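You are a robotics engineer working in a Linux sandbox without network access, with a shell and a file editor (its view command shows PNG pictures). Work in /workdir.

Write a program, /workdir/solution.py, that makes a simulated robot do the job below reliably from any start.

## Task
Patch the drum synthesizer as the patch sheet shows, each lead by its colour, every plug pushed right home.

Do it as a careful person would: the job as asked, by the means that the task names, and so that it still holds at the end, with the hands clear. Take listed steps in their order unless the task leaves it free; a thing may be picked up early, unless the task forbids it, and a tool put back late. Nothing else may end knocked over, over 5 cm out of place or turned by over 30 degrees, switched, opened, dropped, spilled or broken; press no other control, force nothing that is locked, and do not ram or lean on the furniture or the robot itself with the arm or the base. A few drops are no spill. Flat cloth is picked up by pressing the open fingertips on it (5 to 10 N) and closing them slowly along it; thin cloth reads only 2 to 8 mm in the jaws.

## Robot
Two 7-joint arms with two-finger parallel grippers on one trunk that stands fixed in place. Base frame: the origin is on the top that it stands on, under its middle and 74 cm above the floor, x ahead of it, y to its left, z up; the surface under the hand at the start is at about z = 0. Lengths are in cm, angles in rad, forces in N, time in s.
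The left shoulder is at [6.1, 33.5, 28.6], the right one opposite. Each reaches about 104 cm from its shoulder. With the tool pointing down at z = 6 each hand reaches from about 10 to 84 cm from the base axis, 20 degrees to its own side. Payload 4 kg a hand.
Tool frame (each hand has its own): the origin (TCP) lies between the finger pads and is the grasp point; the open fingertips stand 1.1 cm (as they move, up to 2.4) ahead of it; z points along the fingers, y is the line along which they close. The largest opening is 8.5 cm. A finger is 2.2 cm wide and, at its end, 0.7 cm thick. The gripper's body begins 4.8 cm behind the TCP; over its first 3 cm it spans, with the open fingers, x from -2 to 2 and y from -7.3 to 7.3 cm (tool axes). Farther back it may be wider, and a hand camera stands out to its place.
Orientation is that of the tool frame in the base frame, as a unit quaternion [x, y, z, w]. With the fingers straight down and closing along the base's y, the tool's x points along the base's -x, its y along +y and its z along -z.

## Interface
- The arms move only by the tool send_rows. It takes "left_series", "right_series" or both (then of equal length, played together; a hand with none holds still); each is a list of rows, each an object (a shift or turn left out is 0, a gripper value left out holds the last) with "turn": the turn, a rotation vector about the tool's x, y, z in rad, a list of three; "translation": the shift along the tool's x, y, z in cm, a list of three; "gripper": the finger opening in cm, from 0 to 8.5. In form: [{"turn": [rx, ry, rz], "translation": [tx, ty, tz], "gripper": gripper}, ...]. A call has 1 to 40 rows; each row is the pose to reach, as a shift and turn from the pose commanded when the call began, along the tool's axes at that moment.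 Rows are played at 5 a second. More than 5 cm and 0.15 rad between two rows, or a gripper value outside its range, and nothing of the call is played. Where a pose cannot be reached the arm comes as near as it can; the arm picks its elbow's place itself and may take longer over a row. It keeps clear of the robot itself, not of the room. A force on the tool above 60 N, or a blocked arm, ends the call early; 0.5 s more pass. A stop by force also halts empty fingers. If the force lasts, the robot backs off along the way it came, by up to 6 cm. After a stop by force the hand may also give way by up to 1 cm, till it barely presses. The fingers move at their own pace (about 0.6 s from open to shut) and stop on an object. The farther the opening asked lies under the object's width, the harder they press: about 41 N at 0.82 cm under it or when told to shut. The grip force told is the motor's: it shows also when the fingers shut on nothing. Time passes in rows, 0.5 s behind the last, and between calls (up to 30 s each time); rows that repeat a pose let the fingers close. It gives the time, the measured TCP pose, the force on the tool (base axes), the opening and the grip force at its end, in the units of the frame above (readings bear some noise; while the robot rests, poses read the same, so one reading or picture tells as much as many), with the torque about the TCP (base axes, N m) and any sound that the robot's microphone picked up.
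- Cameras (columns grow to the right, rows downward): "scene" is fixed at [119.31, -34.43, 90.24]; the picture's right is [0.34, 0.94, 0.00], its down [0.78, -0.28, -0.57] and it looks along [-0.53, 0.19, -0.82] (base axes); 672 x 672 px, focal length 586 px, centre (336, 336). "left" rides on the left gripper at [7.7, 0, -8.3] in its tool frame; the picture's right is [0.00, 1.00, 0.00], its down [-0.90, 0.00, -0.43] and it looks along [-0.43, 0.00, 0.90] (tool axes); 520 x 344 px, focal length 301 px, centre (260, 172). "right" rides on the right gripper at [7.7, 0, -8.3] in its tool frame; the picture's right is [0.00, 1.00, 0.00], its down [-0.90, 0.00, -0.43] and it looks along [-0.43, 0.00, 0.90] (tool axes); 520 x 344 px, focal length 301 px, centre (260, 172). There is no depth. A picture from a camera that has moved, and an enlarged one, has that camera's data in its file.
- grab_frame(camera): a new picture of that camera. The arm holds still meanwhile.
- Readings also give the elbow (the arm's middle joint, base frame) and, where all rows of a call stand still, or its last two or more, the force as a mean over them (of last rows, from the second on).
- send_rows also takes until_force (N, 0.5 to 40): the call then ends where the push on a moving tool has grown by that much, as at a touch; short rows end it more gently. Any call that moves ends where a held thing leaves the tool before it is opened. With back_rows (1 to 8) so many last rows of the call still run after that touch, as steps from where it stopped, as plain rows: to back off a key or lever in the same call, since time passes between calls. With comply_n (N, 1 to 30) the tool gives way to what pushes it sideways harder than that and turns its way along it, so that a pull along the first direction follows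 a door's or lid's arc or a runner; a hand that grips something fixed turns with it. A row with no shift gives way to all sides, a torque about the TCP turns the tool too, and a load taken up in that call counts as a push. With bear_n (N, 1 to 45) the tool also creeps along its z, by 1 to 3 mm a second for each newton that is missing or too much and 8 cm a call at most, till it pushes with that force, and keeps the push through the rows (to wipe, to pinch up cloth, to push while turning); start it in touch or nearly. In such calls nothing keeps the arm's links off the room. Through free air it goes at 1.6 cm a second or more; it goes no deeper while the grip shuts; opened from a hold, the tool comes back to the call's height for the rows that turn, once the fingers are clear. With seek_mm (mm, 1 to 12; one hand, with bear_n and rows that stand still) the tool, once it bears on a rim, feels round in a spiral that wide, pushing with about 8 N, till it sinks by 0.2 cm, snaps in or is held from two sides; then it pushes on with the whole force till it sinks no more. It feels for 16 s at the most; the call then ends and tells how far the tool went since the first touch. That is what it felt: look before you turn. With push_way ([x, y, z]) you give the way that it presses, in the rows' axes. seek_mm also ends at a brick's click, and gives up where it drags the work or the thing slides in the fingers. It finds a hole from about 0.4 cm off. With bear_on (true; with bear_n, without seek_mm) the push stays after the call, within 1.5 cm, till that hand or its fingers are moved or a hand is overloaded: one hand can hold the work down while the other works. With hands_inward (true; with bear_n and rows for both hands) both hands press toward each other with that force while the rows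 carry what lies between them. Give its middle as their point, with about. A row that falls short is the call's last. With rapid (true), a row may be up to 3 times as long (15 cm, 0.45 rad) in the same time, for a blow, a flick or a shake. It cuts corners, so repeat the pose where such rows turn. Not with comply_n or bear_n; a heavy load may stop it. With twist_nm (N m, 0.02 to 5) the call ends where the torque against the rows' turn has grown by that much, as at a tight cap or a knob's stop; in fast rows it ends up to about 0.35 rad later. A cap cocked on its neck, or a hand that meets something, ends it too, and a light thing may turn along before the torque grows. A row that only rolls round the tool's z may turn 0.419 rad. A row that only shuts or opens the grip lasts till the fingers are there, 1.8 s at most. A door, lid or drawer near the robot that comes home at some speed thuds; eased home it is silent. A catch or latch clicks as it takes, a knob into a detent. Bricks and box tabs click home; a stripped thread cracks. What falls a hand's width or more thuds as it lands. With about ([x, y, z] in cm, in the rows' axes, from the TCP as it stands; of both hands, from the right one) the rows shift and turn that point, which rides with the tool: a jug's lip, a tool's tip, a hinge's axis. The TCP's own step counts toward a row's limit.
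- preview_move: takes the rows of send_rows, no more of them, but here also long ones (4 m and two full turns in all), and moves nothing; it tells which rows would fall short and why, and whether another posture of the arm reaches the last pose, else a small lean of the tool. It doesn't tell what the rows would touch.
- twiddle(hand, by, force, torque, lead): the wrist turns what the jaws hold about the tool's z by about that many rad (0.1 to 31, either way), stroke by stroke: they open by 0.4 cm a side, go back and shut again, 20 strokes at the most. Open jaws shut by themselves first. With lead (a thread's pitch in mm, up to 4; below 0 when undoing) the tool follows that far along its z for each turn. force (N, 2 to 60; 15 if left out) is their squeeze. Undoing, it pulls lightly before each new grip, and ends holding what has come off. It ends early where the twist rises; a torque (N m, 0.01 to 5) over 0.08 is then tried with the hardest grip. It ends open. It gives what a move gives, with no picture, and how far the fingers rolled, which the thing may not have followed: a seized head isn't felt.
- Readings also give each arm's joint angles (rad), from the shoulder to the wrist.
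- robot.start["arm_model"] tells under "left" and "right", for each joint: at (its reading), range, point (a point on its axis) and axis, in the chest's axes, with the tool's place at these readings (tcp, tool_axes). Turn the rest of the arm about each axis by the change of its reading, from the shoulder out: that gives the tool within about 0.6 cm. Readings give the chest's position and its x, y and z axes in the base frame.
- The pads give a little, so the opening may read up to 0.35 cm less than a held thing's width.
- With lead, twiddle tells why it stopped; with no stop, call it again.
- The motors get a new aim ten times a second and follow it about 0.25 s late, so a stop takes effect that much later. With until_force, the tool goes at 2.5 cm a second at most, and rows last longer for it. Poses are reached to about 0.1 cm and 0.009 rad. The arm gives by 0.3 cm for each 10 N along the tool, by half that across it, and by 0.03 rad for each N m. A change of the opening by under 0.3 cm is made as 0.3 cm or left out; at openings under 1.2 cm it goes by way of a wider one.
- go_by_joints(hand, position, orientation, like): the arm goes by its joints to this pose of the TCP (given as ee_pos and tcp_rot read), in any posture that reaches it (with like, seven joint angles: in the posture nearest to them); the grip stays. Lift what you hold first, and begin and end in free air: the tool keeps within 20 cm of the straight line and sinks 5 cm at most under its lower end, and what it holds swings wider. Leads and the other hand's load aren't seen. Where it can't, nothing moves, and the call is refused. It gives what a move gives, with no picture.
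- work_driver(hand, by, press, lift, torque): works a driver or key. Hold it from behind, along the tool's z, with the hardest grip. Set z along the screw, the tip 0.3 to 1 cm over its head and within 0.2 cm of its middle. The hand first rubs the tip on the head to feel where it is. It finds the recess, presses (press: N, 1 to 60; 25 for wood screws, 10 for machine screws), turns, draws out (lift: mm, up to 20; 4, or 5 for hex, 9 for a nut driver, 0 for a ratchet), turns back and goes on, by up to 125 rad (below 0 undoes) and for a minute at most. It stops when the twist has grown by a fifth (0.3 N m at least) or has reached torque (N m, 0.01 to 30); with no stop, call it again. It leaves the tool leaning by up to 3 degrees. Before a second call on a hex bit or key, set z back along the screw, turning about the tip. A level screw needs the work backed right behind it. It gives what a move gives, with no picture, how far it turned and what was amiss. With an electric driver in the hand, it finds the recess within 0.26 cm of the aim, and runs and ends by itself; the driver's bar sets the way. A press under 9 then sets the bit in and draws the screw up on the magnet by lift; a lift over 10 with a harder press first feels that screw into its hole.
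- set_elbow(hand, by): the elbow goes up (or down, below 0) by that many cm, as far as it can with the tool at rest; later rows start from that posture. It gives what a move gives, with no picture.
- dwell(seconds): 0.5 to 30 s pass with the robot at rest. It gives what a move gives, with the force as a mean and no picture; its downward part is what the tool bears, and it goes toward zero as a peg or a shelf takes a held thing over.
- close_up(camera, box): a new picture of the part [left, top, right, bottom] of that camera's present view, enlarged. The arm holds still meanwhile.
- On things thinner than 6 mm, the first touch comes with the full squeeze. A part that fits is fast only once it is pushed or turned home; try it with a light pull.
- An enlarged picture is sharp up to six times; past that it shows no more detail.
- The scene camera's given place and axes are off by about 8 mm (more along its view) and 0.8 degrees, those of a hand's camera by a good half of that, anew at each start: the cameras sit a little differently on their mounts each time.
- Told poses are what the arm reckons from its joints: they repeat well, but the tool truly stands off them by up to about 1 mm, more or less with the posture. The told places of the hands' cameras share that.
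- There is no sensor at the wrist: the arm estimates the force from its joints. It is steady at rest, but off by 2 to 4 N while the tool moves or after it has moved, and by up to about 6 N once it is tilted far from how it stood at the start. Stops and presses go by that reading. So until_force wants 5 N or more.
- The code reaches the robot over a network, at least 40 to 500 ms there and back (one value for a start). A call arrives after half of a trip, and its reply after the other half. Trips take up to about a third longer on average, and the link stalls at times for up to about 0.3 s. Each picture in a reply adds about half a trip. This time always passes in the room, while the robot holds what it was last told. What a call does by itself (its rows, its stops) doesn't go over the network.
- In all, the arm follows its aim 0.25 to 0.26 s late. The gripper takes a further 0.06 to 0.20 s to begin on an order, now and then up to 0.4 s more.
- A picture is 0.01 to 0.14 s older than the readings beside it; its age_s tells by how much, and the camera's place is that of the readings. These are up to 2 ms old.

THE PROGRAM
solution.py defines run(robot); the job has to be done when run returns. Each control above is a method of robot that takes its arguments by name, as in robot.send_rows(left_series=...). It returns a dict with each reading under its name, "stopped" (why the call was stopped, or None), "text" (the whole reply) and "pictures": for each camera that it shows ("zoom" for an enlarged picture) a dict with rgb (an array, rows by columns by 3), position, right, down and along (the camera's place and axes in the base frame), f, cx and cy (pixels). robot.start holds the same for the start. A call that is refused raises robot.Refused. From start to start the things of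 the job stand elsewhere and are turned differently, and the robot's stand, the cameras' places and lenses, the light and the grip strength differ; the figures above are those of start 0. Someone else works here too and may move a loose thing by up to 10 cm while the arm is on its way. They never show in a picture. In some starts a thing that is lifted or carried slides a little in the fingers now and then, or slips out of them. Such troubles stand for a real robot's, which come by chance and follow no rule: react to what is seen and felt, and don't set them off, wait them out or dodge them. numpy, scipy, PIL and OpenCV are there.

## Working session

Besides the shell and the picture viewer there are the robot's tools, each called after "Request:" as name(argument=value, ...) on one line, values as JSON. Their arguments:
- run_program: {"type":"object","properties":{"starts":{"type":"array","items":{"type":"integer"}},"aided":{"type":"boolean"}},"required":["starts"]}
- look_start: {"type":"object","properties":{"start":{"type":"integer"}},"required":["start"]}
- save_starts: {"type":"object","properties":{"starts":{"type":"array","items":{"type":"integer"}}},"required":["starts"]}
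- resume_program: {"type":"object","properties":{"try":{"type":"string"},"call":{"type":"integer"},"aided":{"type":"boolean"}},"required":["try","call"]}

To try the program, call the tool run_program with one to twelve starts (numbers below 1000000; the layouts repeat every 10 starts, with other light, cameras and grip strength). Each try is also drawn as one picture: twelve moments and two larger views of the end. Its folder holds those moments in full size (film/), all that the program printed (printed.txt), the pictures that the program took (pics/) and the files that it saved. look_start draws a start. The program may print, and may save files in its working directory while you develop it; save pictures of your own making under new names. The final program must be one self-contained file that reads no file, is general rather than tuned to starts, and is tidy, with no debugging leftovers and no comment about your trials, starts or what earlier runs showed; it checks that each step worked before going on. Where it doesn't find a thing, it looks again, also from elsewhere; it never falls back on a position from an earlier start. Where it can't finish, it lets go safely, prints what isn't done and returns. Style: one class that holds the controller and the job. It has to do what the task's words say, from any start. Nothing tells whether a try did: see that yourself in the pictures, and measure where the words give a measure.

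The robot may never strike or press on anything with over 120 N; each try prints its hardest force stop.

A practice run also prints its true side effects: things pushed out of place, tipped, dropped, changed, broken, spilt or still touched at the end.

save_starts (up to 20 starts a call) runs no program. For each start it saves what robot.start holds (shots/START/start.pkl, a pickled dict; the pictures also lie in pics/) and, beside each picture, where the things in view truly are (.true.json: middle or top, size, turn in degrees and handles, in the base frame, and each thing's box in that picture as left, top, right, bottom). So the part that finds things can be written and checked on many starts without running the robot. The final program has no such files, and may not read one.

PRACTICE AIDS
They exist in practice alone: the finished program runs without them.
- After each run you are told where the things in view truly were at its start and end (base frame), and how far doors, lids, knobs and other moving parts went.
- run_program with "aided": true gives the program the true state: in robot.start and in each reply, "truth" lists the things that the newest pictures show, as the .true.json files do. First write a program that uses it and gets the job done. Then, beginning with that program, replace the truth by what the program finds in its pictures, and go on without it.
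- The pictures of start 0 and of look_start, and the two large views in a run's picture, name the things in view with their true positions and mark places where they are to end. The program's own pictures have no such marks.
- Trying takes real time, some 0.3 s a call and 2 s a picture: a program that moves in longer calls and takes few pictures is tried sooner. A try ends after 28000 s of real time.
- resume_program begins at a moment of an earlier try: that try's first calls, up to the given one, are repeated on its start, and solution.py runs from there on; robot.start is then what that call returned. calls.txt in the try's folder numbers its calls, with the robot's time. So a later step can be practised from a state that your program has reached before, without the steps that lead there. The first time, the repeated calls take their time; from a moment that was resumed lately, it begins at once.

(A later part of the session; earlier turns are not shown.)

View /tmp/m.png

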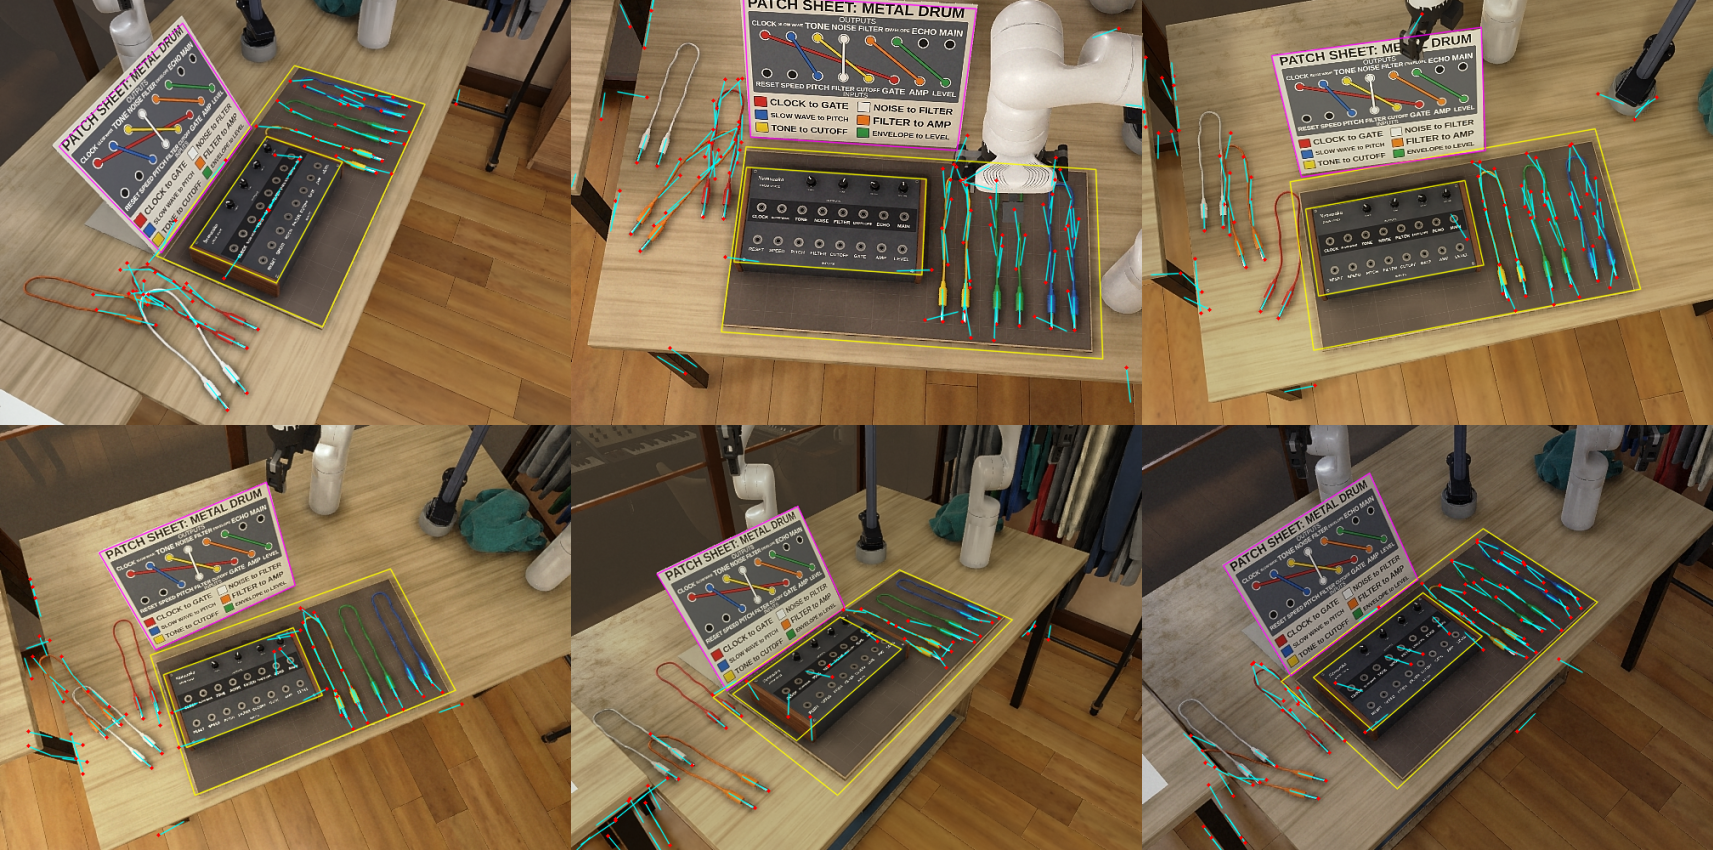

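```bash
cd /workdir; cat src/1_head.py src/2_init.py
```

```text
"""Patch the drum synthesizer as its patch sheet shows.

Each plug is picked up by its barrel, stood up in the fingers against the synthesizer's front
edge, measured there with the hand camera and pushed into its jack until it snaps home.
Lengths are in cm and angles in rad. A pose is a pair (position, axes as columns).
"""
from types import SimpleNamespace

import cv2
import numpy as np
from scipy.optimize import least_squares
from scipy.spatial.transform import Rotation

HANDS = ('left', 'right')
UP = np.array([0., 0., 1.])
DEG = np.pi / 180

# A plug, from its shoulder (where the pin leaves the barrel), and its cable.
PIN, BARREL, RELIEF, CABLE = 3.0, 3.3, 1.3, 45.
RADIUS = 0.675
HUES = {'red': 2., 'orange': 25., 'yellow': 50., 'green': 132., 'blue': 220.}
COLOURS = (*HUES, 'white')

# The synthesizer, from the middle of its jacks: x along the rows, y to the back, z up.
JACKS = np.array([[3.83 * (k - 3.5), y, 0.] for y in (3.25, -3.25) for k in range(8)])
FRONT, BACK, END, HEIGHT, MAT = -7.87, 11.2, 17.2, 5.6, 1.1
MAT_SIZE = np.array([70., 38.])

# The sheet, from the middle of its foot: x to the right, y up the paper.
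SHEET_SIZE, SHEET_LEAN = np.array([42., 29.7]), 32 * DEG
MARKS = np.array([[4.84 * (k - 3.5), y] for y in (21.85, 14.15) for k in range(8)])

# The gripper, in the tool frame.
PAD, TIP = 1.1, 2.43


def unit(v):
    v = np.asarray(v, float)
    return v / np.maximum(np.linalg.norm(v, axis=-1, keepdims=True), 1e-9)


def length(v):
    return np.linalg.norm(v, axis=-1)


def dot(a, b):
    return (a * b).sum(-1, keepdims=True)


def apply(R, v):
    return (R @ np.asarray(v, float)[..., None])[..., 0]


def turn(axis, angle):
    """Rotation matrices about unit axes."""
    K = np.cross(np.eye(3), np.asarray(axis, float)[..., None, :])
    angle = np.asarray(angle, float)[..., None, None]
    return np.eye(3) + np.sin(angle) * K + (1 - np.cos(angle)) * (K @ K)


def heading(yaw, pitch=0.):
    yaw, pitch = np.broadcast_arrays(yaw, pitch)
    return np.stack([np.cos(yaw) * np.cos(pitch), np.sin(yaw) * np.cos(pitch), np.sin(pitch)], -1)


def axes(z, x):
    """The frame with this z whose x is as near to the given one as can be."""
    z, x = np.broadcast_arrays(unit(z), x)
    x = unit(x - z * dot(x, z))
    return np.stack([x, np.cross(z, x), z], -1)


def grid(*values):
    return [g.ravel() for g in np.meshgrid(*values, indexing='ij')]


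def ramp(x, low, high):
    return np.clip((x - low) / (high - low), 0, 1)


def box_distance(points, low, high):
    out = np.maximum(np.asarray(low) - points, points - np.asarray(high))
    return length(np.maximum(out, 0)) + np.minimum(out.max(-1), 0)


def project(view, points):
    d = (points - view.at) @ view.axes
    return view.centre + view.f * d[..., :2] / np.maximum(d[..., 2:], 0.1)


def rays(view, pixels):
    d = (np.asarray(pixels, float) - view.centre) / view.f
    return unit(d @ view.axes[:, :2].T + view.axes[:, 2])


def at_height(view, pixels, z):
    ray = rays(view, pixels)
    return view.at + ray * (z - view.at[2]) / np.minimum(ray[..., 2:], -0.05)


def in_view(view, points, margin=0.):
    pixels = project(view, points)
    return np.all((pixels > margin) & (pixels < np.array(view.rgb.shape[1::-1]) - margin), -1)


def sample(image, pixels):
    flat = (pixels.reshape(len(pixels), -1, 2) - 0.5).astype(np.float32)
    values = cv2.remap(image, flat, None, cv2.INTER_LINEAR, borderMode=cv2.BORDER_REPLICATE)
    return values.reshape(pixels.shape[:-1] + image.shape[2:])


def flatten(view, image, middle, right, down, size, scale):
    """The image as it lies on a rectangle in space, at scale pixels a cm."""
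    shape = np.round(np.asarray(size) * scale).astype(int)
    corner = middle - right * (shape[0] - 1) / 2 / scale - down * (shape[1] - 1) / 2 / scale
    lens = np.array([[view.f, 0, view.centre[0] - 0.5], [0, view.f, view.centre[1] - 0.5], [0, 0, 1]])
    warp = lens @ view.axes.T @ np.column_stack([right / scale, down / scale, corner - view.at])
    return cv2.warpPerspective(image, warp, tuple(shape), flags=cv2.INTER_LINEAR | cv2.WARP_INVERSE_MAP,
                               borderMode=cv2.BORDER_REPLICATE)


def blur(image, sigma):
    return cv2.GaussianBlur(image, (0, 0), max(sigma, 0.3))


def peak(image):
    """The highest value and its place (column, row), to a fraction of a pixel."""
    row, col = np.unravel_index(image[1:-1, 1:-1].argmax(), np.subtract(image.shape, 2))
    near = image[row:row + 3, col:col + 3]
    shift = [np.clip((c - a) / max(4 * b - 2 * a - 2 * c, 1e-9), -0.5, 0.5) for a, b, c in (near[1], near[:, 1])]
    return near[1, 1], np.array([col, row]) + 1 + shift


def maximise(score, start, spread, rng, rounds=12, tries=300):
    """Cross-entropy search; score takes one candidate a row."""
    best, mean, cov = np.array(start, float), np.array(start, float), np.diag(np.square(spread))
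    for _ in range(rounds):
        candidates = np.vstack([best, rng.multivariate_normal(mean, cov, tries)])
        values = score(candidates)
        elite = candidates[np.argsort(-values)[:tries // 10]]
        best, mean, cov = elite[0], elite.mean(0), 0.25 * cov + np.cov(elite.T)
    return best, values.max()


class Setback(Exception):
    """A step did not work out."""


class Patcher:
    """The controller of both arms, and the job."""

    def __init__(self, robot):
        self.robot, self.readings = robot, robot.start
        self.rng = np.random.default_rng(0)
        self.aim = {hand: self.pose(hand) for hand in HANDS}
        self.mount_error = {camera: np.zeros(6) for camera in ('scene', *HANDS)}
        self.first_view = {camera: self.make_view(camera, raw) for camera, raw in robot.start['pictures'].items()}
        self.mount = {}
        for hand in HANDS:
            (p, R), (at, turned) = self.pose(hand), self.first_view[hand].told
            self.mount[hand] = R.T @ (at - p), R.T @ turned
        self.synth = self.mat = self.sheet = None
        self.patch, self.seated = {}, {}

    def pose(self, hand):
        return (np.array(self.readings[hand + '_ee_pos'], float),
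                Rotation.from_quat(self.readings[hand + '_tcp_rot']).as_matrix())
```

```bash
cd /workdir; cat src/4_see.py; cat dev.py; cat t6.py
```

```text
    # ------------------------------------------------------------------ synthesizer, mat and sheet

    def picture(self, camera, around=None, span=0.):
        """A new picture; enlarged to show span cm about a point if one is given."""
        if around is None:
            raw = self.robot.grab_frame(camera=camera)['pictures'][camera]
        else:
            whole = self.lens(camera)
            size = np.array(whole.rgb.shape[1::-1], float)
            half = size / 2 * np.clip(span * whole.f / length(around - whole.at) / size.min(), 1 / 6, 1)
            middle = np.clip(project(whole, around), half, size - half)
            box = np.concatenate([middle - half, middle + half])
            raw = self.robot.close_up(camera=camera, box=box.tolist())['pictures']['zoom']
        return self.make_view(camera, raw)

    def make_view(self, camera, raw):
        told = np.array(raw['position'], float), axes(raw['along'], np.array(raw['right'], float))
        view = SimpleNamespace(camera=camera, rgb=np.asarray(raw['rgb'], np.float32) / 255, told=told,
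                               f=raw['f'], centre=np.array([raw['cx'], raw['cy']], float), tints={})
        view.grey = np.log(view.rgb.mean(-1) + 0.04)
        return self.mounted(view, self.mount_error[camera])

    @staticmethod
    def mounted(view, error):
        """The view, moved by how its camera truly sits on its mount."""
        view.at = view.told[0] + view.told[1] @ error[:3]
        view.axes = view.told[1] @ Rotation.from_rotvec(error[3:]).as_matrix()
        return view

    def lens(self, camera):
        """The geometry of a camera's whole view as it stands now."""
        view = SimpleNamespace(**vars(self.first_view[camera]))
        if camera in HANDS:
            (p, R), (offset, turned) = self.pose(camera), self.mount[camera]
            view.told = p + R @ offset, R @ turned
        return self.mounted(view, self.mount_error[camera])

    def on_synth(self, points):
        return self.synth[0] + np.asarray(points, float) @ self.synth[1].T

    def from_synth(self, points):
        return (points - self.synth[0]) @ self.synth[1]

    @staticmethod
    def match(view, template, scale, planes, size):
        """Where a template fits best on the given planes: likeness, middle, right and down."""
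        best = (-1., None, None, None)
        grey = blur(view.grey, 0.4 * view.f / length(planes[0][0] - view.at) / scale)
        for middle, right, down in planes:
            flat = flatten(view, grey, middle, right, down, size, scale)
            likeness = np.nan_to_num(cv2.matchTemplate(flat, template, cv2.TM_CCOEFF_NORMED))
            value, place = peak(np.where(likeness < 0.999, likeness, 0))
            shift = (place - (np.array(likeness.shape[::-1]) - 1) / 2) / scale
            if value > best[0]:
                best = value, middle + shift[0] * right + shift[1] * down, right, down
        return best

    def find_synth(self, view, middle, yaws, size, scale):
        """Look for the panel, with its dark band, rings and labels."""
        x, y = np.meshgrid(np.arange(-15.95, 16, 0.1), np.arange(7.75, -7.8, -0.1))
        panel = np.where((abs(x) < 15.7) & (abs(y - 2.6) < 2.3), 0.14, 0.27)
        for jack in JACKS:
            r = np.hypot(x - jack[0], y - jack[1])
            panel = np.where(r < 0.4, 0.08, np.where(r < 0.92, 0.48, panel))
            panel += 0.28 * ((abs(x - jack[0]) < 1.3) & (abs(y - jack[1] + 1.9) < 0.35))
        panel = cv2.resize(panel.astype(np.float32), None, fx=scale / 10, fy=scale / 10, interpolation=cv2.INTER_AREA)
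        planes = [(middle, heading(yaw), heading(yaw - np.pi / 2)) for yaw in yaws]
        likeness, middle, right, _ = self.match(view, blur(np.log(panel + 0.04), 0.5), scale, planes, size)
        return likeness, (middle, axes(UP, right))

    def find_rings(self, view):
        """The jacks that show clearly, each with its pixel."""
        scale, right, down = 14, self.synth[1][:, 0], -self.synth[1][:, 1]
        r = np.hypot(*np.mgrid[-17:18, -17:18]) / scale
        ring, rim = ramp(r, 0.6, 0.7) * ramp(r, 0.96, 0.86), ramp(r, 0.9, 1.0) * ramp(r, 1.22, 1.12)
        kernel = (ring / ring.sum() - rim / rim.sum()).astype(np.float32)
        found = {}
        for index, jack in enumerate(self.on_synth(JACKS)):
            if in_view(view, jack, 1.5 * view.f / length(jack - view.at)):
                flat = flatten(view, view.grey, jack, right, down, (4.5, 4.5), scale)
                answer = cv2.matchTemplate(flat, kernel, cv2.TM_CCORR)
                value, place = peak(answer)
                shift = (place - (len(answer) - 1) / 2) / scale
                if value > 0.22:
                    found[index] = project(view, jack + shift[0] * right + shift[1] * down)
        return found

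    def adjust(self, sightings):
        """Fit the synthesizer's pose and the cameras' mounts to the rings seen; give the scatter in cm."""
        cameras = sorted({view.camera for view, _ in sightings})

        def misfit(x):
            self.synth = x[:3], turn(UP, x[3])
            jacks, out = self.on_synth(JACKS), [[(x[2] - MAT - HEIGHT) / 0.3]]
            for camera, error in zip(cameras, x[4:].reshape(-1, 6)):
                self.mount_error[camera] = error
                out.append(error / np.repeat([0.4, 0.5 * DEG], 3) / (2 if camera == 'scene' else 1))
            for view, rings in sightings:
                seen = jacks[list(rings)]
                off = project(self.mounted(view, self.mount_error[view.camera]), seen) - list(rings.values())
                out.append((off * length(seen - view.at)[:, None] / view.f).ravel() / 0.08)
            return np.concatenate(out)

        start = [*self.synth[0], self.yaw(self.synth), *np.ravel([self.mount_error[c] for c in cameras])]
        best = least_squares(misfit, start, loss='soft_l1', x_scale='jac').x
        return 0.08 * np.median(abs(misfit(best)[1 + 6 * len(cameras):]))

    @staticmethod
    def yaw(pose):
        return np.arctan2(pose[1][1, 0], pose[1][0, 0])

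    def find_mat(self, view):
        """Fit the outline of the dark mat that the synthesizer stands on."""
        t = np.linspace(-0.47, 0.47, 16)[:, None]
        normals = np.repeat([[1., 0, 0], [-1, 0, 0], [0, 1, 0], [0, -1, 0]], len(t), 0)
        edge = (normals / 2 + np.tile(t, (4, 1)) * normals[:, [1, 0, 2]]) * [*MAT_SIZE, 0]
        grey, top = blur(view.grey, 0.7), self.synth[0][2] - HEIGHT

        def score(x):
            R, middle = turn(UP, x[:, 2]), np.column_stack([x[:, :2], np.full(len(x), top)])
            shade = lambda out: sample(grey, project(view, middle[:, None] + (edge + out * normals) @ R.mT))
            return sum(np.clip(shade(d) - shade(-d), -0.3, 0.4).mean(1) for d in (0.3, 1., 2.5))

        x, _ = maximise(score, [*self.on_synth([15, 0, 0])[:2], self.yaw(self.synth)], [5, 5, 0.06], self.rng)
        self.mat = np.array([*x[:2], top]), turn(UP, x[2])

    def find_sheet(self, view):
        """Look for the sheet's diagram near the synthesizer; give the colour of each of its marks."""
        x, y = np.meshgrid(np.arange(-20.75, 20.8, 0.1), np.arange(27.15, 9.2, -0.1))
        paper = np.where((abs(x) < 19.75) & (abs(y - 18.2) < 8.05), 0.33, 0.8)
        for mark in MARKS:
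            r = np.hypot(x - mark[0], y - mark[1])
            paper = np.where((r > 0.8) & (r < 1.05), 0.8, paper)
            paper += 0.17 * ((abs(x - mark[0]) < 2.2) & (abs(abs(y - 18) - 6.15) < 0.45) & (abs(y - mark[1]) < 4))
        middle, yaw, lean = self.on_synth([3, 31, 9]), self.yaw(self.synth), SHEET_LEAN
        for scale, size, steps, leans in ((1.5, (90, 60), (8 * DEG, 6.), [0]), (3, (50, 26), (2 * DEG, 1.5), [-1, 0, 1])):
            template = cv2.resize(paper.astype(np.float32), None, fx=scale / 10, fy=scale / 10,
                                  interpolation=cv2.INTER_AREA)
            planes = [(middle + b * steps[1] * unit(middle - view.at), heading(yaw + a * steps[0]),
                       heading(yaw + a * steps[0] - np.pi / 2, lean + c * 3 * DEG - np.pi / 2))
                      for a, b, c in zip(*grid(range(-4, 5), range(-3, 4), leans))]
            likeness, middle, right, down = self.match(view, blur(np.log(template + 0.04), 0.5), scale, planes, size)
            yaw = np.arctan2(right[1], right[0])
        marks = middle + MARKS[:, :1] * right - (MARKS[:, 1:] - 18.2) * down
        if likeness < 0.6 or not in_view(view, marks).all():
            return None
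        foot = at_height(view, project(view, middle + 18.2 * down), 0.)
        self.sheet = foot, axes(UP, right)
        spots = marks[:, None] + 0.3 * np.array([right, -right, down, -down, 0 * right])
        hsv = cv2.cvtColor(np.median(sample(view.rgb, project(view, spots)), 1)[None], cv2.COLOR_RGB2HSV)[0]
        return [None if v < 0.4 * hsv[:, 2].max() else 'white' if s < 0.35 else
                min(HUES, key=lambda colour: abs((h - HUES[colour] + 180) % 360 - 180)) for h, s, v in hsv]

    # ------------------------------------------------------------------ plugs in pictures

    @staticmethod
    def tint(view, colour):
        """How much each pixel looks like the colour; for white, only differences count."""
        if colour not in view.tints:
            rgb = blur(view.rgb, 0.7)
            hue, saturation, value = np.moveaxis(cv2.cvtColor(rgb, cv2.COLOR_RGB2HSV), -1, 0)
            if colour == 'white':
                tint = 2 * np.log(rgb.min(-1) + 0.04) - ramp(saturation, 0.2, 0.5)
            else:
                off = abs((hue - HUES[colour] + 180) % 360 - 180)
                tint = ramp(off, 40, 22) if colour in ('green', 'blue') else ramp(off, 15, 9)
                low = {'orange': 0.6, 'yellow': 0.48, 'red': 0.45}.get(colour, 0.3)
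                tint = tint * ramp(saturation, low, low + 0.18) * ramp(value, 0.08, 0.18)
            view.tints[colour] = tint.astype(np.float32)
        return view.tints[colour]

    def plug_score(self, view, colour, shoulder, axis, steps):
        """The mean contrast, 0 to 1, across the outline of plugs at these shoulders and axes."""
        ray = unit(shoulder - 1.6 * axis - view.at)
        side, ahead = unit(np.cross(axis, ray)), unit(axis - ray * dot(axis, ray))
        bulge = np.cross(side, axis)
        bulge *= np.sign(dot(bulge, ahead))
        # Each row: behind the shoulder, to the side, round the end face; outward to the side, ahead.
        half = [(s, RADIUS, 0, 1, 0) for s in np.linspace(0.3, 2.9, 6)]
        half += [(s, 0.41 - 0.1 * (s - BARREL), 0, 1, 0) for s in (3.9, 4.2, 4.5)]
        half += [(0.03, r, np.sqrt(0.64 ** 2 - r * r), 0.2, 1) for r in (0.38, 0.45, 0.52)]
        half += [(BARREL - 0.08, 0.56, -0.3, 0.5, -0.87)]
        s, r, b, out, on = np.vstack([half, half * np.array([1, -1, 1, -1, 1])]).T[..., None]
        points = shoulder[:, None] - s * axis[:, None] + r * side[:, None] + b * bulge[:, None]
        pixels = project(view, points)
        across = project(view, points + 0.1 * (out * side[:, None] + on * ahead[:, None])) - pixels
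        tint, total = self.tint(view, colour), 0
        for step in steps:
            total += np.clip(sample(tint, pixels - 10 * step * across) - sample(tint, pixels + 10 * step * across), -0.3, 1)
        return (total * in_view(view, points)).mean(1) / len(steps)

    def support(self, points):
        """The height of what lies under these points: panel, mat or table."""
        at, on_mat = self.from_synth(points), (points - self.mat[0]) @ self.mat[1]
        panel = (abs(at[..., 0]) < END) & (at[..., 1] > FRONT) & (at[..., 1] < BACK)
        return np.where(panel, self.synth[0][2], self.mat[0][2] * np.all(abs(on_mat[..., :2]) < MAT_SIZE / 2, -1))

    def spot_plugs(self, view, colour):
        """The loose plugs of a colour that one picture shows, taken to lie level, the clearest first."""
        height, width = view.grey.shape
        scale = view.f / length(at_height(view, [width / 2, height / 2], 1.) - view.at)
        tint = self.tint(view, colour)
        blob = blur(tint, 0.35 * scale) - blur(tint, 1.2 * scale)
        reach = 2 * int(0.6 * scale) + 1
        rows, cols = np.nonzero((blob >= cv2.dilate(blob, np.ones((reach, reach)))) & (blob > 0.2))
        pixels = np.column_stack([cols, rows])[np.argsort(-blob[rows, cols])] + 0.5
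        middles = at_height(view, pixels, RADIUS)
        for level in (self.mat[0][2], self.synth[0][2]):
            raised = at_height(view, pixels, level + RADIUS)
            middles = np.where(self.support(raised)[:, None] >= level, raised, middles)
        found = []
        yaw, back, aside = grid(np.arange(0, 360, 12) * DEG, np.linspace(0.4, 2.9, 6), (-0.2, 0, 0.2))
        for middle in middles[self.may_hold_plug(view, middles, colour)][:25]:
            shoulders = middle + back[:, None] * heading(yaw) + aside[:, None] * heading(yaw + np.pi / 2)
            k = self.plug_score(view, colour, shoulders, heading(yaw), (0.3,)).argmax()
            level = lambda x: (np.column_stack([x[:, :2], np.full(len(x), middle[2])]), heading(x[:, 2]))
            x, score = maximise(lambda x: self.plug_score(view, colour, *level(x), (0.15, 0.3)),
                                [*shoulders[k, :2], yaw[k]], [0.2, 0.2, 0.1], self.rng, 4, 100)
            found.append(SimpleNamespace(colour=colour, shoulder=level(x[None])[0][0], axis=heading(x[2]), score=score))
        plugs = []
        for plug in sorted(found, key=lambda plug: -plug.score):
            if plug.score > 0.3 and all(length(self.middle(plug) - self.middle(other)) > 1.2 for other in plugs):
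                plugs.append(plug)
        return plugs

    @staticmethod
    def middle(plug):
        return plug.shoulder - BARREL / 2 * plug.axis

    def may_hold_plug(self, view, points, colour):
        """False far from the work, on the sheet, and where a seated plug of this colour shows."""
        at = self.from_synth(points)
        good = (abs(at[:, 0]) < 65) & (at[:, 1] > -30) & (at[:, 1] < 55)
        way = points[:, None] + np.linspace(0, 50, 101)[:, None] * unit(view.at - points)[:, None]
        good &= self.sheet_distance(way).min(1) > 0.3
        for jack in self.seated.get(colour, ()):
            good &= length(way - self.on_synth(JACKS[jack]) - 1.8 * UP).min(1) > 1.8
        return good

    def sheet_distance(self, points):
        at = (points - self.sheet[0]) @ self.sheet[1]
        sin, cos = np.sin(SHEET_LEAN), np.cos(SHEET_LEAN)
        block = box_distance(at, [-SHEET_SIZE[0] / 2, 0, -5], [SHEET_SIZE[0] / 2, 17, SHEET_SIZE[1] * cos])
        return np.maximum(block, at[..., 2] * sin - at[..., 1] * cos)

import sys,json,glob,pickle,time,cv2,numpy as np
sys.path.insert(0,'/workdir')
import solution as S
from solution import *
np.set_printoptions(precision=2,suppress=True,linewidth=170)
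def raw(f):
    d=json.load(open(f.replace('.png','.json'))); d['rgb']=cv2.imread(f)[:,:,::-1].copy(); return d
def fake(s):
    class R:
        class Refused(Exception): pass
    R.start=pickle.load(open(f'/workdir/shots/{s%20}/start.pkl','rb')); return Patcher(R)
def truth(s):
    T={}
    for k in (s%10,s%10+10):
        for c in ('scene','left','right'):
            for t in json.load(open(f'/workdir/shots/{k}/pics/000_{c}.true.json'))['things']:
                if 'plug' in t['name']: T[(t['name'].split()[0],tuple(np.round(t['centre'],0)))]=t
    return [SimpleNamespace(colour=k[0],axis=heading((t['yaw']-90)*DEG),shoulder=np.array(t['centre'])+0.8*heading((t['yaw']-90)*DEG),score=1) for k,t in T.items()]
def img(view): return np.ascontiguousarray((view.rgb[:,:,::-1]*255).astype(np.uint8))
def line(im,view,P,col=(0,255,255),closed=False): cv2.polylines(im,[np.round((project(view,np.array(P))-0.5)*8).astype(np.int32)],closed,col,1,cv2.LINE_AA,3)
def tile(ims,cols,scale=1,out='/tmp/m.png'):
    ims=[cv2.resize(i,None,fx=scale,fy=scale,interpolation=cv2.INTER_AREA) for i in ims]
    h=max(i.shape[0] for i in ims); w=max(i.shape[1] for i in ims); M=np.zeros((h*((len(ims)+cols-1)//cols),w*cols,3),np.uint8)
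    for k,i in enumerate(ims): M[k//cols*h:k//cols*h+i.shape[0],k%cols*w:k%cols*w+i.shape[1]]=i
    cv2.imwrite(out,M)
from dev import *
ims=[];W={}
for s in range(10):
    P=fake(s); v=P.make_view('scene',raw(sorted(glob.glob(f'runs/014_start{s}/pics/*scene.png'))[-1])); t=time.time()
    l1,P.synth=P.find_synth(v,np.array([60,0,6.7]),np.arange(0,360,4)*DEG,(170,170),2)
    l2,P.synth=P.find_synth(v,P.synth[0],P.yaw(P.synth)+np.arange(-4,4.1,0.5)*DEG,(38,22),5)
    t1=time.time(); P.find_mat(v); marks=P.find_sheet(v); t2=time.time()
    print(s,'%.2f %.2f'%(l1,l2),P.synth[0],'%.1f'%(P.yaw(P.synth)/DEG),'mat',P.from_synth(P.mat[0])[:2],'%.1f'%((P.yaw(P.mat)-P.yaw(P.synth))/DEG%360),'sheet',P.sheet and (P.from_synth(P.sheet[0])[:2],round((P.yaw(P.sheet)-P.yaw(P.synth))/DEG%360)),marks and ''.join((m or '-')[0] for m in marks),'%.1f %.1f'%(t1-t,t2-t1))
    im=img(v); line(im,v,P.on_synth([[-END,FRONT,0],[END,FRONT,0],[END,BACK,0],[-END,BACK,0]]),closed=True)
    line(im,v,P.mat[0]+(np.array([[-1,-1,0],[1,-1,0],[1,1,0],[-1,1,0]])*[*MAT_SIZE/2,0])@P.mat[1].T,closed=True)
    if P.sheet:
        up=SHEET_SIZE[1]*np.array([0,np.sin(SHEET_LEAN),np.cos(SHEET_LEAN)]); line(im,v,P.sheet[0]+np.array([[-21,0,0],[21,0,0],[21,0,0]+up,[-21,0,0]+up])@P.sheet[1].T,(255,0,255),True)
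        t=time.time(); out=[]
        for c in COLOURS:
            pl=P.spot_plugs(v,c); out.append(c[0]+':'+' '.join('%.2f'%p.score for p in pl))
            for p in pl: line(im,v,[p.shoulder+3*p.axis,p.shoulder-3.3*p.axis],(255,255,0)); cv2.circle(im,tuple(project(v,p.shoulder+3*p.axis).astype(int)),2,(0,0,255),-1)
        print('   ',' | '.join(out),'%.1f s'%(time.time()-t))
    ims.append(im[60:560]); W[s]=(P.synth,P.mat,P.sheet)
pickle.dump(W,open('/tmp/world.pkl','wb')); tile([ims[k] for k in (0,1,3,4,5,6)],3,0.85)
```

```bash
cd /workdir; cat lib.py; ls
```

```text
import numpy as np, pickle, cv2
from scipy.spatial.transform import Rotation as Rot
np.set_printoptions(precision=3,suppress=True,linewidth=160)
Z=np.array([0,0,1.])
def unit(v):
    v=np.asarray(v,float); return v/np.linalg.norm(v)
def rot(v): return Rot.from_rotvec(v).as_matrix()
def rotvec(R): return Rot.from_matrix(R).as_rotvec()
def frame(z,x):
    z=unit(z); x=np.asarray(x,float); x=unit(x-z*(x@z)); return np.column_stack([x,np.cross(z,x),z])
def hd(deg): return np.array([np.cos(np.radians(deg)),np.sin(np.radians(deg)),0])
CAM=np.array([7.7,0,-8.3]); CAMZ=unit([-0.4305,0,0.9026]); CAMD=unit([-0.9026,0,-0.4305])
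def look_pose(campos,target,down):
    """tool pose so camera at campos looks at target with picture-down about `down`"""
    a=unit(np.asarray(target,float)-campos); d=np.asarray(down,float); d=unit(d-a*(d@a)); r=np.cross(d,a)
    R=np.column_stack([r,d,a])@np.column_stack([[0,1,0],CAMD,CAMZ]).T
    return np.asarray(campos,float)-R@CAM,R
def project(pic,P):
    d=np.asarray(P,float)-pic['position']; z=d@pic['along']
    return np.stack([pic['cx']+pic['f']*(d@pic['right'])/z,pic['cy']+pic['f']*(d@pic['down'])/z],-1)
def ray(pic,uv):
    uv=np.asarray(uv,float)
    return pic['along']+((uv[...,0:1]-pic['cx'])*pic['right']+(uv[...,1:2]-pic['cy'])*pic['down'])/pic['f']
def onplane(pic,uv,z):
    r=ray(pic,uv); return pic['position']+r*((z-pic['position'][2])/r[...,2:3])
def loadpic(f):
    import json
    d={k:(np.array(v) if isinstance(v,list) else v) for k,v in json.load(open(f.replace('.png','.json'))).items()}
    d['rgb']=cv2.imread(f)[:,:,::-1].copy(); return d
class Bot:
    def __init__(s,robot):
        s.r=robot; s.last=robot.start; s.cmd={h:s.pose(h) for h in('left','right')}
    def pose(s,h): return np.array(s.last[h+'_ee_pos'],float),Rot.from_quat(s.last[h+'_tcp_rot']).as_matrix()
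    def q(s,h): return np.array(s.last[h+'_joint angles'])
    def take(s,r):
        if 'left_ee_pos' in r: s.last=r
        return r
    def rows(s,h,poses,grip=None,**kw):
        p0,R0=s.cmd[h]; rows=[]
        for p,R in poses:
            d={'translation':(R0.T@(p-p0)).tolist(),'turn':rotvec(R0.T@R).tolist()}
            if grip is not None: d['gripper']=grip
            rows.append(d)
        r=s.take(s.r.send_rows(**{h+'_series':rows},**kw))
        s.cmd[h]=poses[-1]
        m=s.pose(h)
        if r['stopped'] or 'bear_n' in kw or np.linalg.norm(m[0]-poses[-1][0])>0.5:
            s.cmd[h]=m
            if not kw: print('  !!',h,r['stopped'],'off',m[0]-poses[-1][0], r['text'][:300].replace('\n','; '))
        return r
    def path(s,a,b,step=3,astep=0.12):
        w=rotvec(a[1].T@b[1]); n=int(max(1,np.ceil(np.linalg.norm(b[0]-a[0])/step),np.ceil(np.linalg.norm(w)/astep)))
        return [(a[0]+(b[0]-a[0])*t,a[1]@rot(w*t)) for t in np.arange(1,n+1)/n]
    def move(s,h,p,R=None,grip=None,step=3,astep=0.12,**kw):
        R=s.cmd[h][1] if R is None else R
        P=s.path(s.cmd[h],(np.asarray(p,float),R),step,astep)
        for i in range(0,len(P),40): r=s.rows(h,P[i:i+40],grip,**kw)
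        return r
    def grip(s,h,w): return s.rows(h,[s.cmd[h]],w)
    def jump(s,h,p,R,like=None):
        kw={} if like is None else {'like':[float(x) for x in like]}
        r=s.take(s.r.go_by_joints(hand=h,position=[float(x) for x in p],orientation=Rot.from_matrix(R).as_quat().tolist(),**kw))
        s.cmd[h]=(np.asarray(p,float),R)
        if r['stopped']: print('  !! jump',r['stopped']); s.cmd[h]=s.pose(h)
        return r
    def pic(s,c): return s.take(s.r.grab_frame(camera=c))['pictures'][c]
    def zoom(s,c,box): return s.take(s.r.close_up(camera=c,box=[float(x) for x in box]))['pictures']['zoom']

def turns(axis,ang):
    K=np.array([[0,-axis[2],axis[1]],[axis[2],0,-axis[0]],[-axis[1],axis[0],0]])
    return np.eye(3)+np.sin(ang)[...,None,None]*K+(1-np.cos(ang))[...,None,None]*(K@K)
def wrap(a): return (a+np.pi)%(2*np.pi)-np.pi
class Arm:
    def __init__(s,m,chest):
        R=np.eye(3);t=np.zeros(3); P=[];A=[]
        for a,p,q in zip(m['axis'],m['point'],m['at']):
            a=unit(a);p=np.array(p); P.append(R@p+t);A.append(R@a)
            Ri=rot(-a*q); t=t+R@(p-Ri@p); R=R@Ri
        s.P=np.array(P)+chest; s.A=np.array(A); s.tcp=R@np.array(m['tcp'])+t+chest
        s.R0=Rot.from_matrix(R@np.array(m['tool_axes']).T).as_matrix()
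        s.lo,s.hi=np.array(m['range']).T
        s.sign=np.sign(s.A.sum(1))
        s.S=np.array([s.P[0,0],s.P[0,1],s.P[1,2]])
        s.L=(s.P[3,2]-s.P[1,2],s.P[5,2]-s.P[3,2],s.tcp[2]-s.P[5,2])
    def fk(s,q):
        q=np.asarray(q,float); R=np.broadcast_to(np.eye(3),q.shape[:-1]+(3,3)); t=np.zeros(q.shape[:-1]+(3,)); J=[]
        for i in range(7):
            J.append(R@s.P[i]+t); Ri=turns(s.A[i],q[...,i]); t=t+np.einsum('...ij,...j->...i',R,s.P[i]-Ri@s.P[i]); R=R@Ri
        return R@s.tcp+t,R@s.R0,np.stack(J,-2)
    def ideal(s,p,R,psi,b1,b2):
        L1,L2,L3=s.L
        d=p-L3*R[...,2]-s.S; n=np.linalg.norm(d,axis=-1); d=d/n[...,None]
        n=np.clip(n,abs(L1-L2)+1e-3,L1+L2-1e-3)
        t4=np.arccos((n*n-L1*L1-L2*L2)/(2*L1*L2)); al=np.arccos((n*n+L1*L1-L2*L2)/(2*n*L1))
        side=np.cross(Z,d); side/=np.linalg.norm(side,axis=-1,keepdims=True)+1e-9; up=np.cross(d,side)
        e=np.cos(psi)[...,None]*up+np.sin(psi)[...,None]*side
        z=np.cos(al)[...,None]*d+np.sin(al)[...,None]*e; y=np.cross(e,d); y=np.broadcast_to(y,z.shape)
        R3=np.stack([np.cross(y,z),y,z],-1)
        def zyz(M,b): return np.arctan2(b*M[...,1,2],b*M[...,0,2]),b*np.arccos(np.clip(M[...,2,2],-1,1)),np.arctan2(b*M[...,2,1],-b*M[...,2,0])
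        M=np.swapaxes(R3@turns(np.array([0,1.,0]),t4),-1,-2)@R@s.R0.T
        return np.stack(np.broadcast_arrays(*zyz(R3,b1),t4,*zyz(M,b2)),-1)*s.sign
    def ik(s,p,R,psi,b1=1,b2=1):
        p=np.asarray(p,float); psi=np.asarray(psi,float); aim=p
        for _ in range(4):
            q=s.ideal(aim,R,psi,b1,b2); got,_,J=s.fk(q); aim=aim+p-got
        m=np.minimum(q-s.lo,s.hi-q).min(-1)
        return q,np.where(np.linalg.norm(got-p,axis=-1)<0.3,m,-1),J
def arms(start): return {h:Arm(start['arm_model'][h],np.array(start['chest position'])) for h in('left','right')}
def best_q(arm,p,R,q0=None):
    psi=np.radians(np.arange(-80,81,5.))[:,None]; b2=np.array([1,-1])[None,:]
    q,m,J=arm.ik(p,R,psi,1,b2)
    cost=abs(psi)+0*b2+10*np.maximum(0.3-m,0)+(0 if q0 is None else 0.3*abs(q-q0).sum(-1))+1e3*(m<0.03)
    i=np.unravel_index(cost.argmin(),cost.shape)
    return q[i],m[i],float(psi[i[0],0])
__pycache__
build.sh
dev.py
lib.py
mont.py
pics
runs
shots
solution.py
src
start0
t1.py
t2.py
t3.py
t4.py
t5.py
t6.py
```

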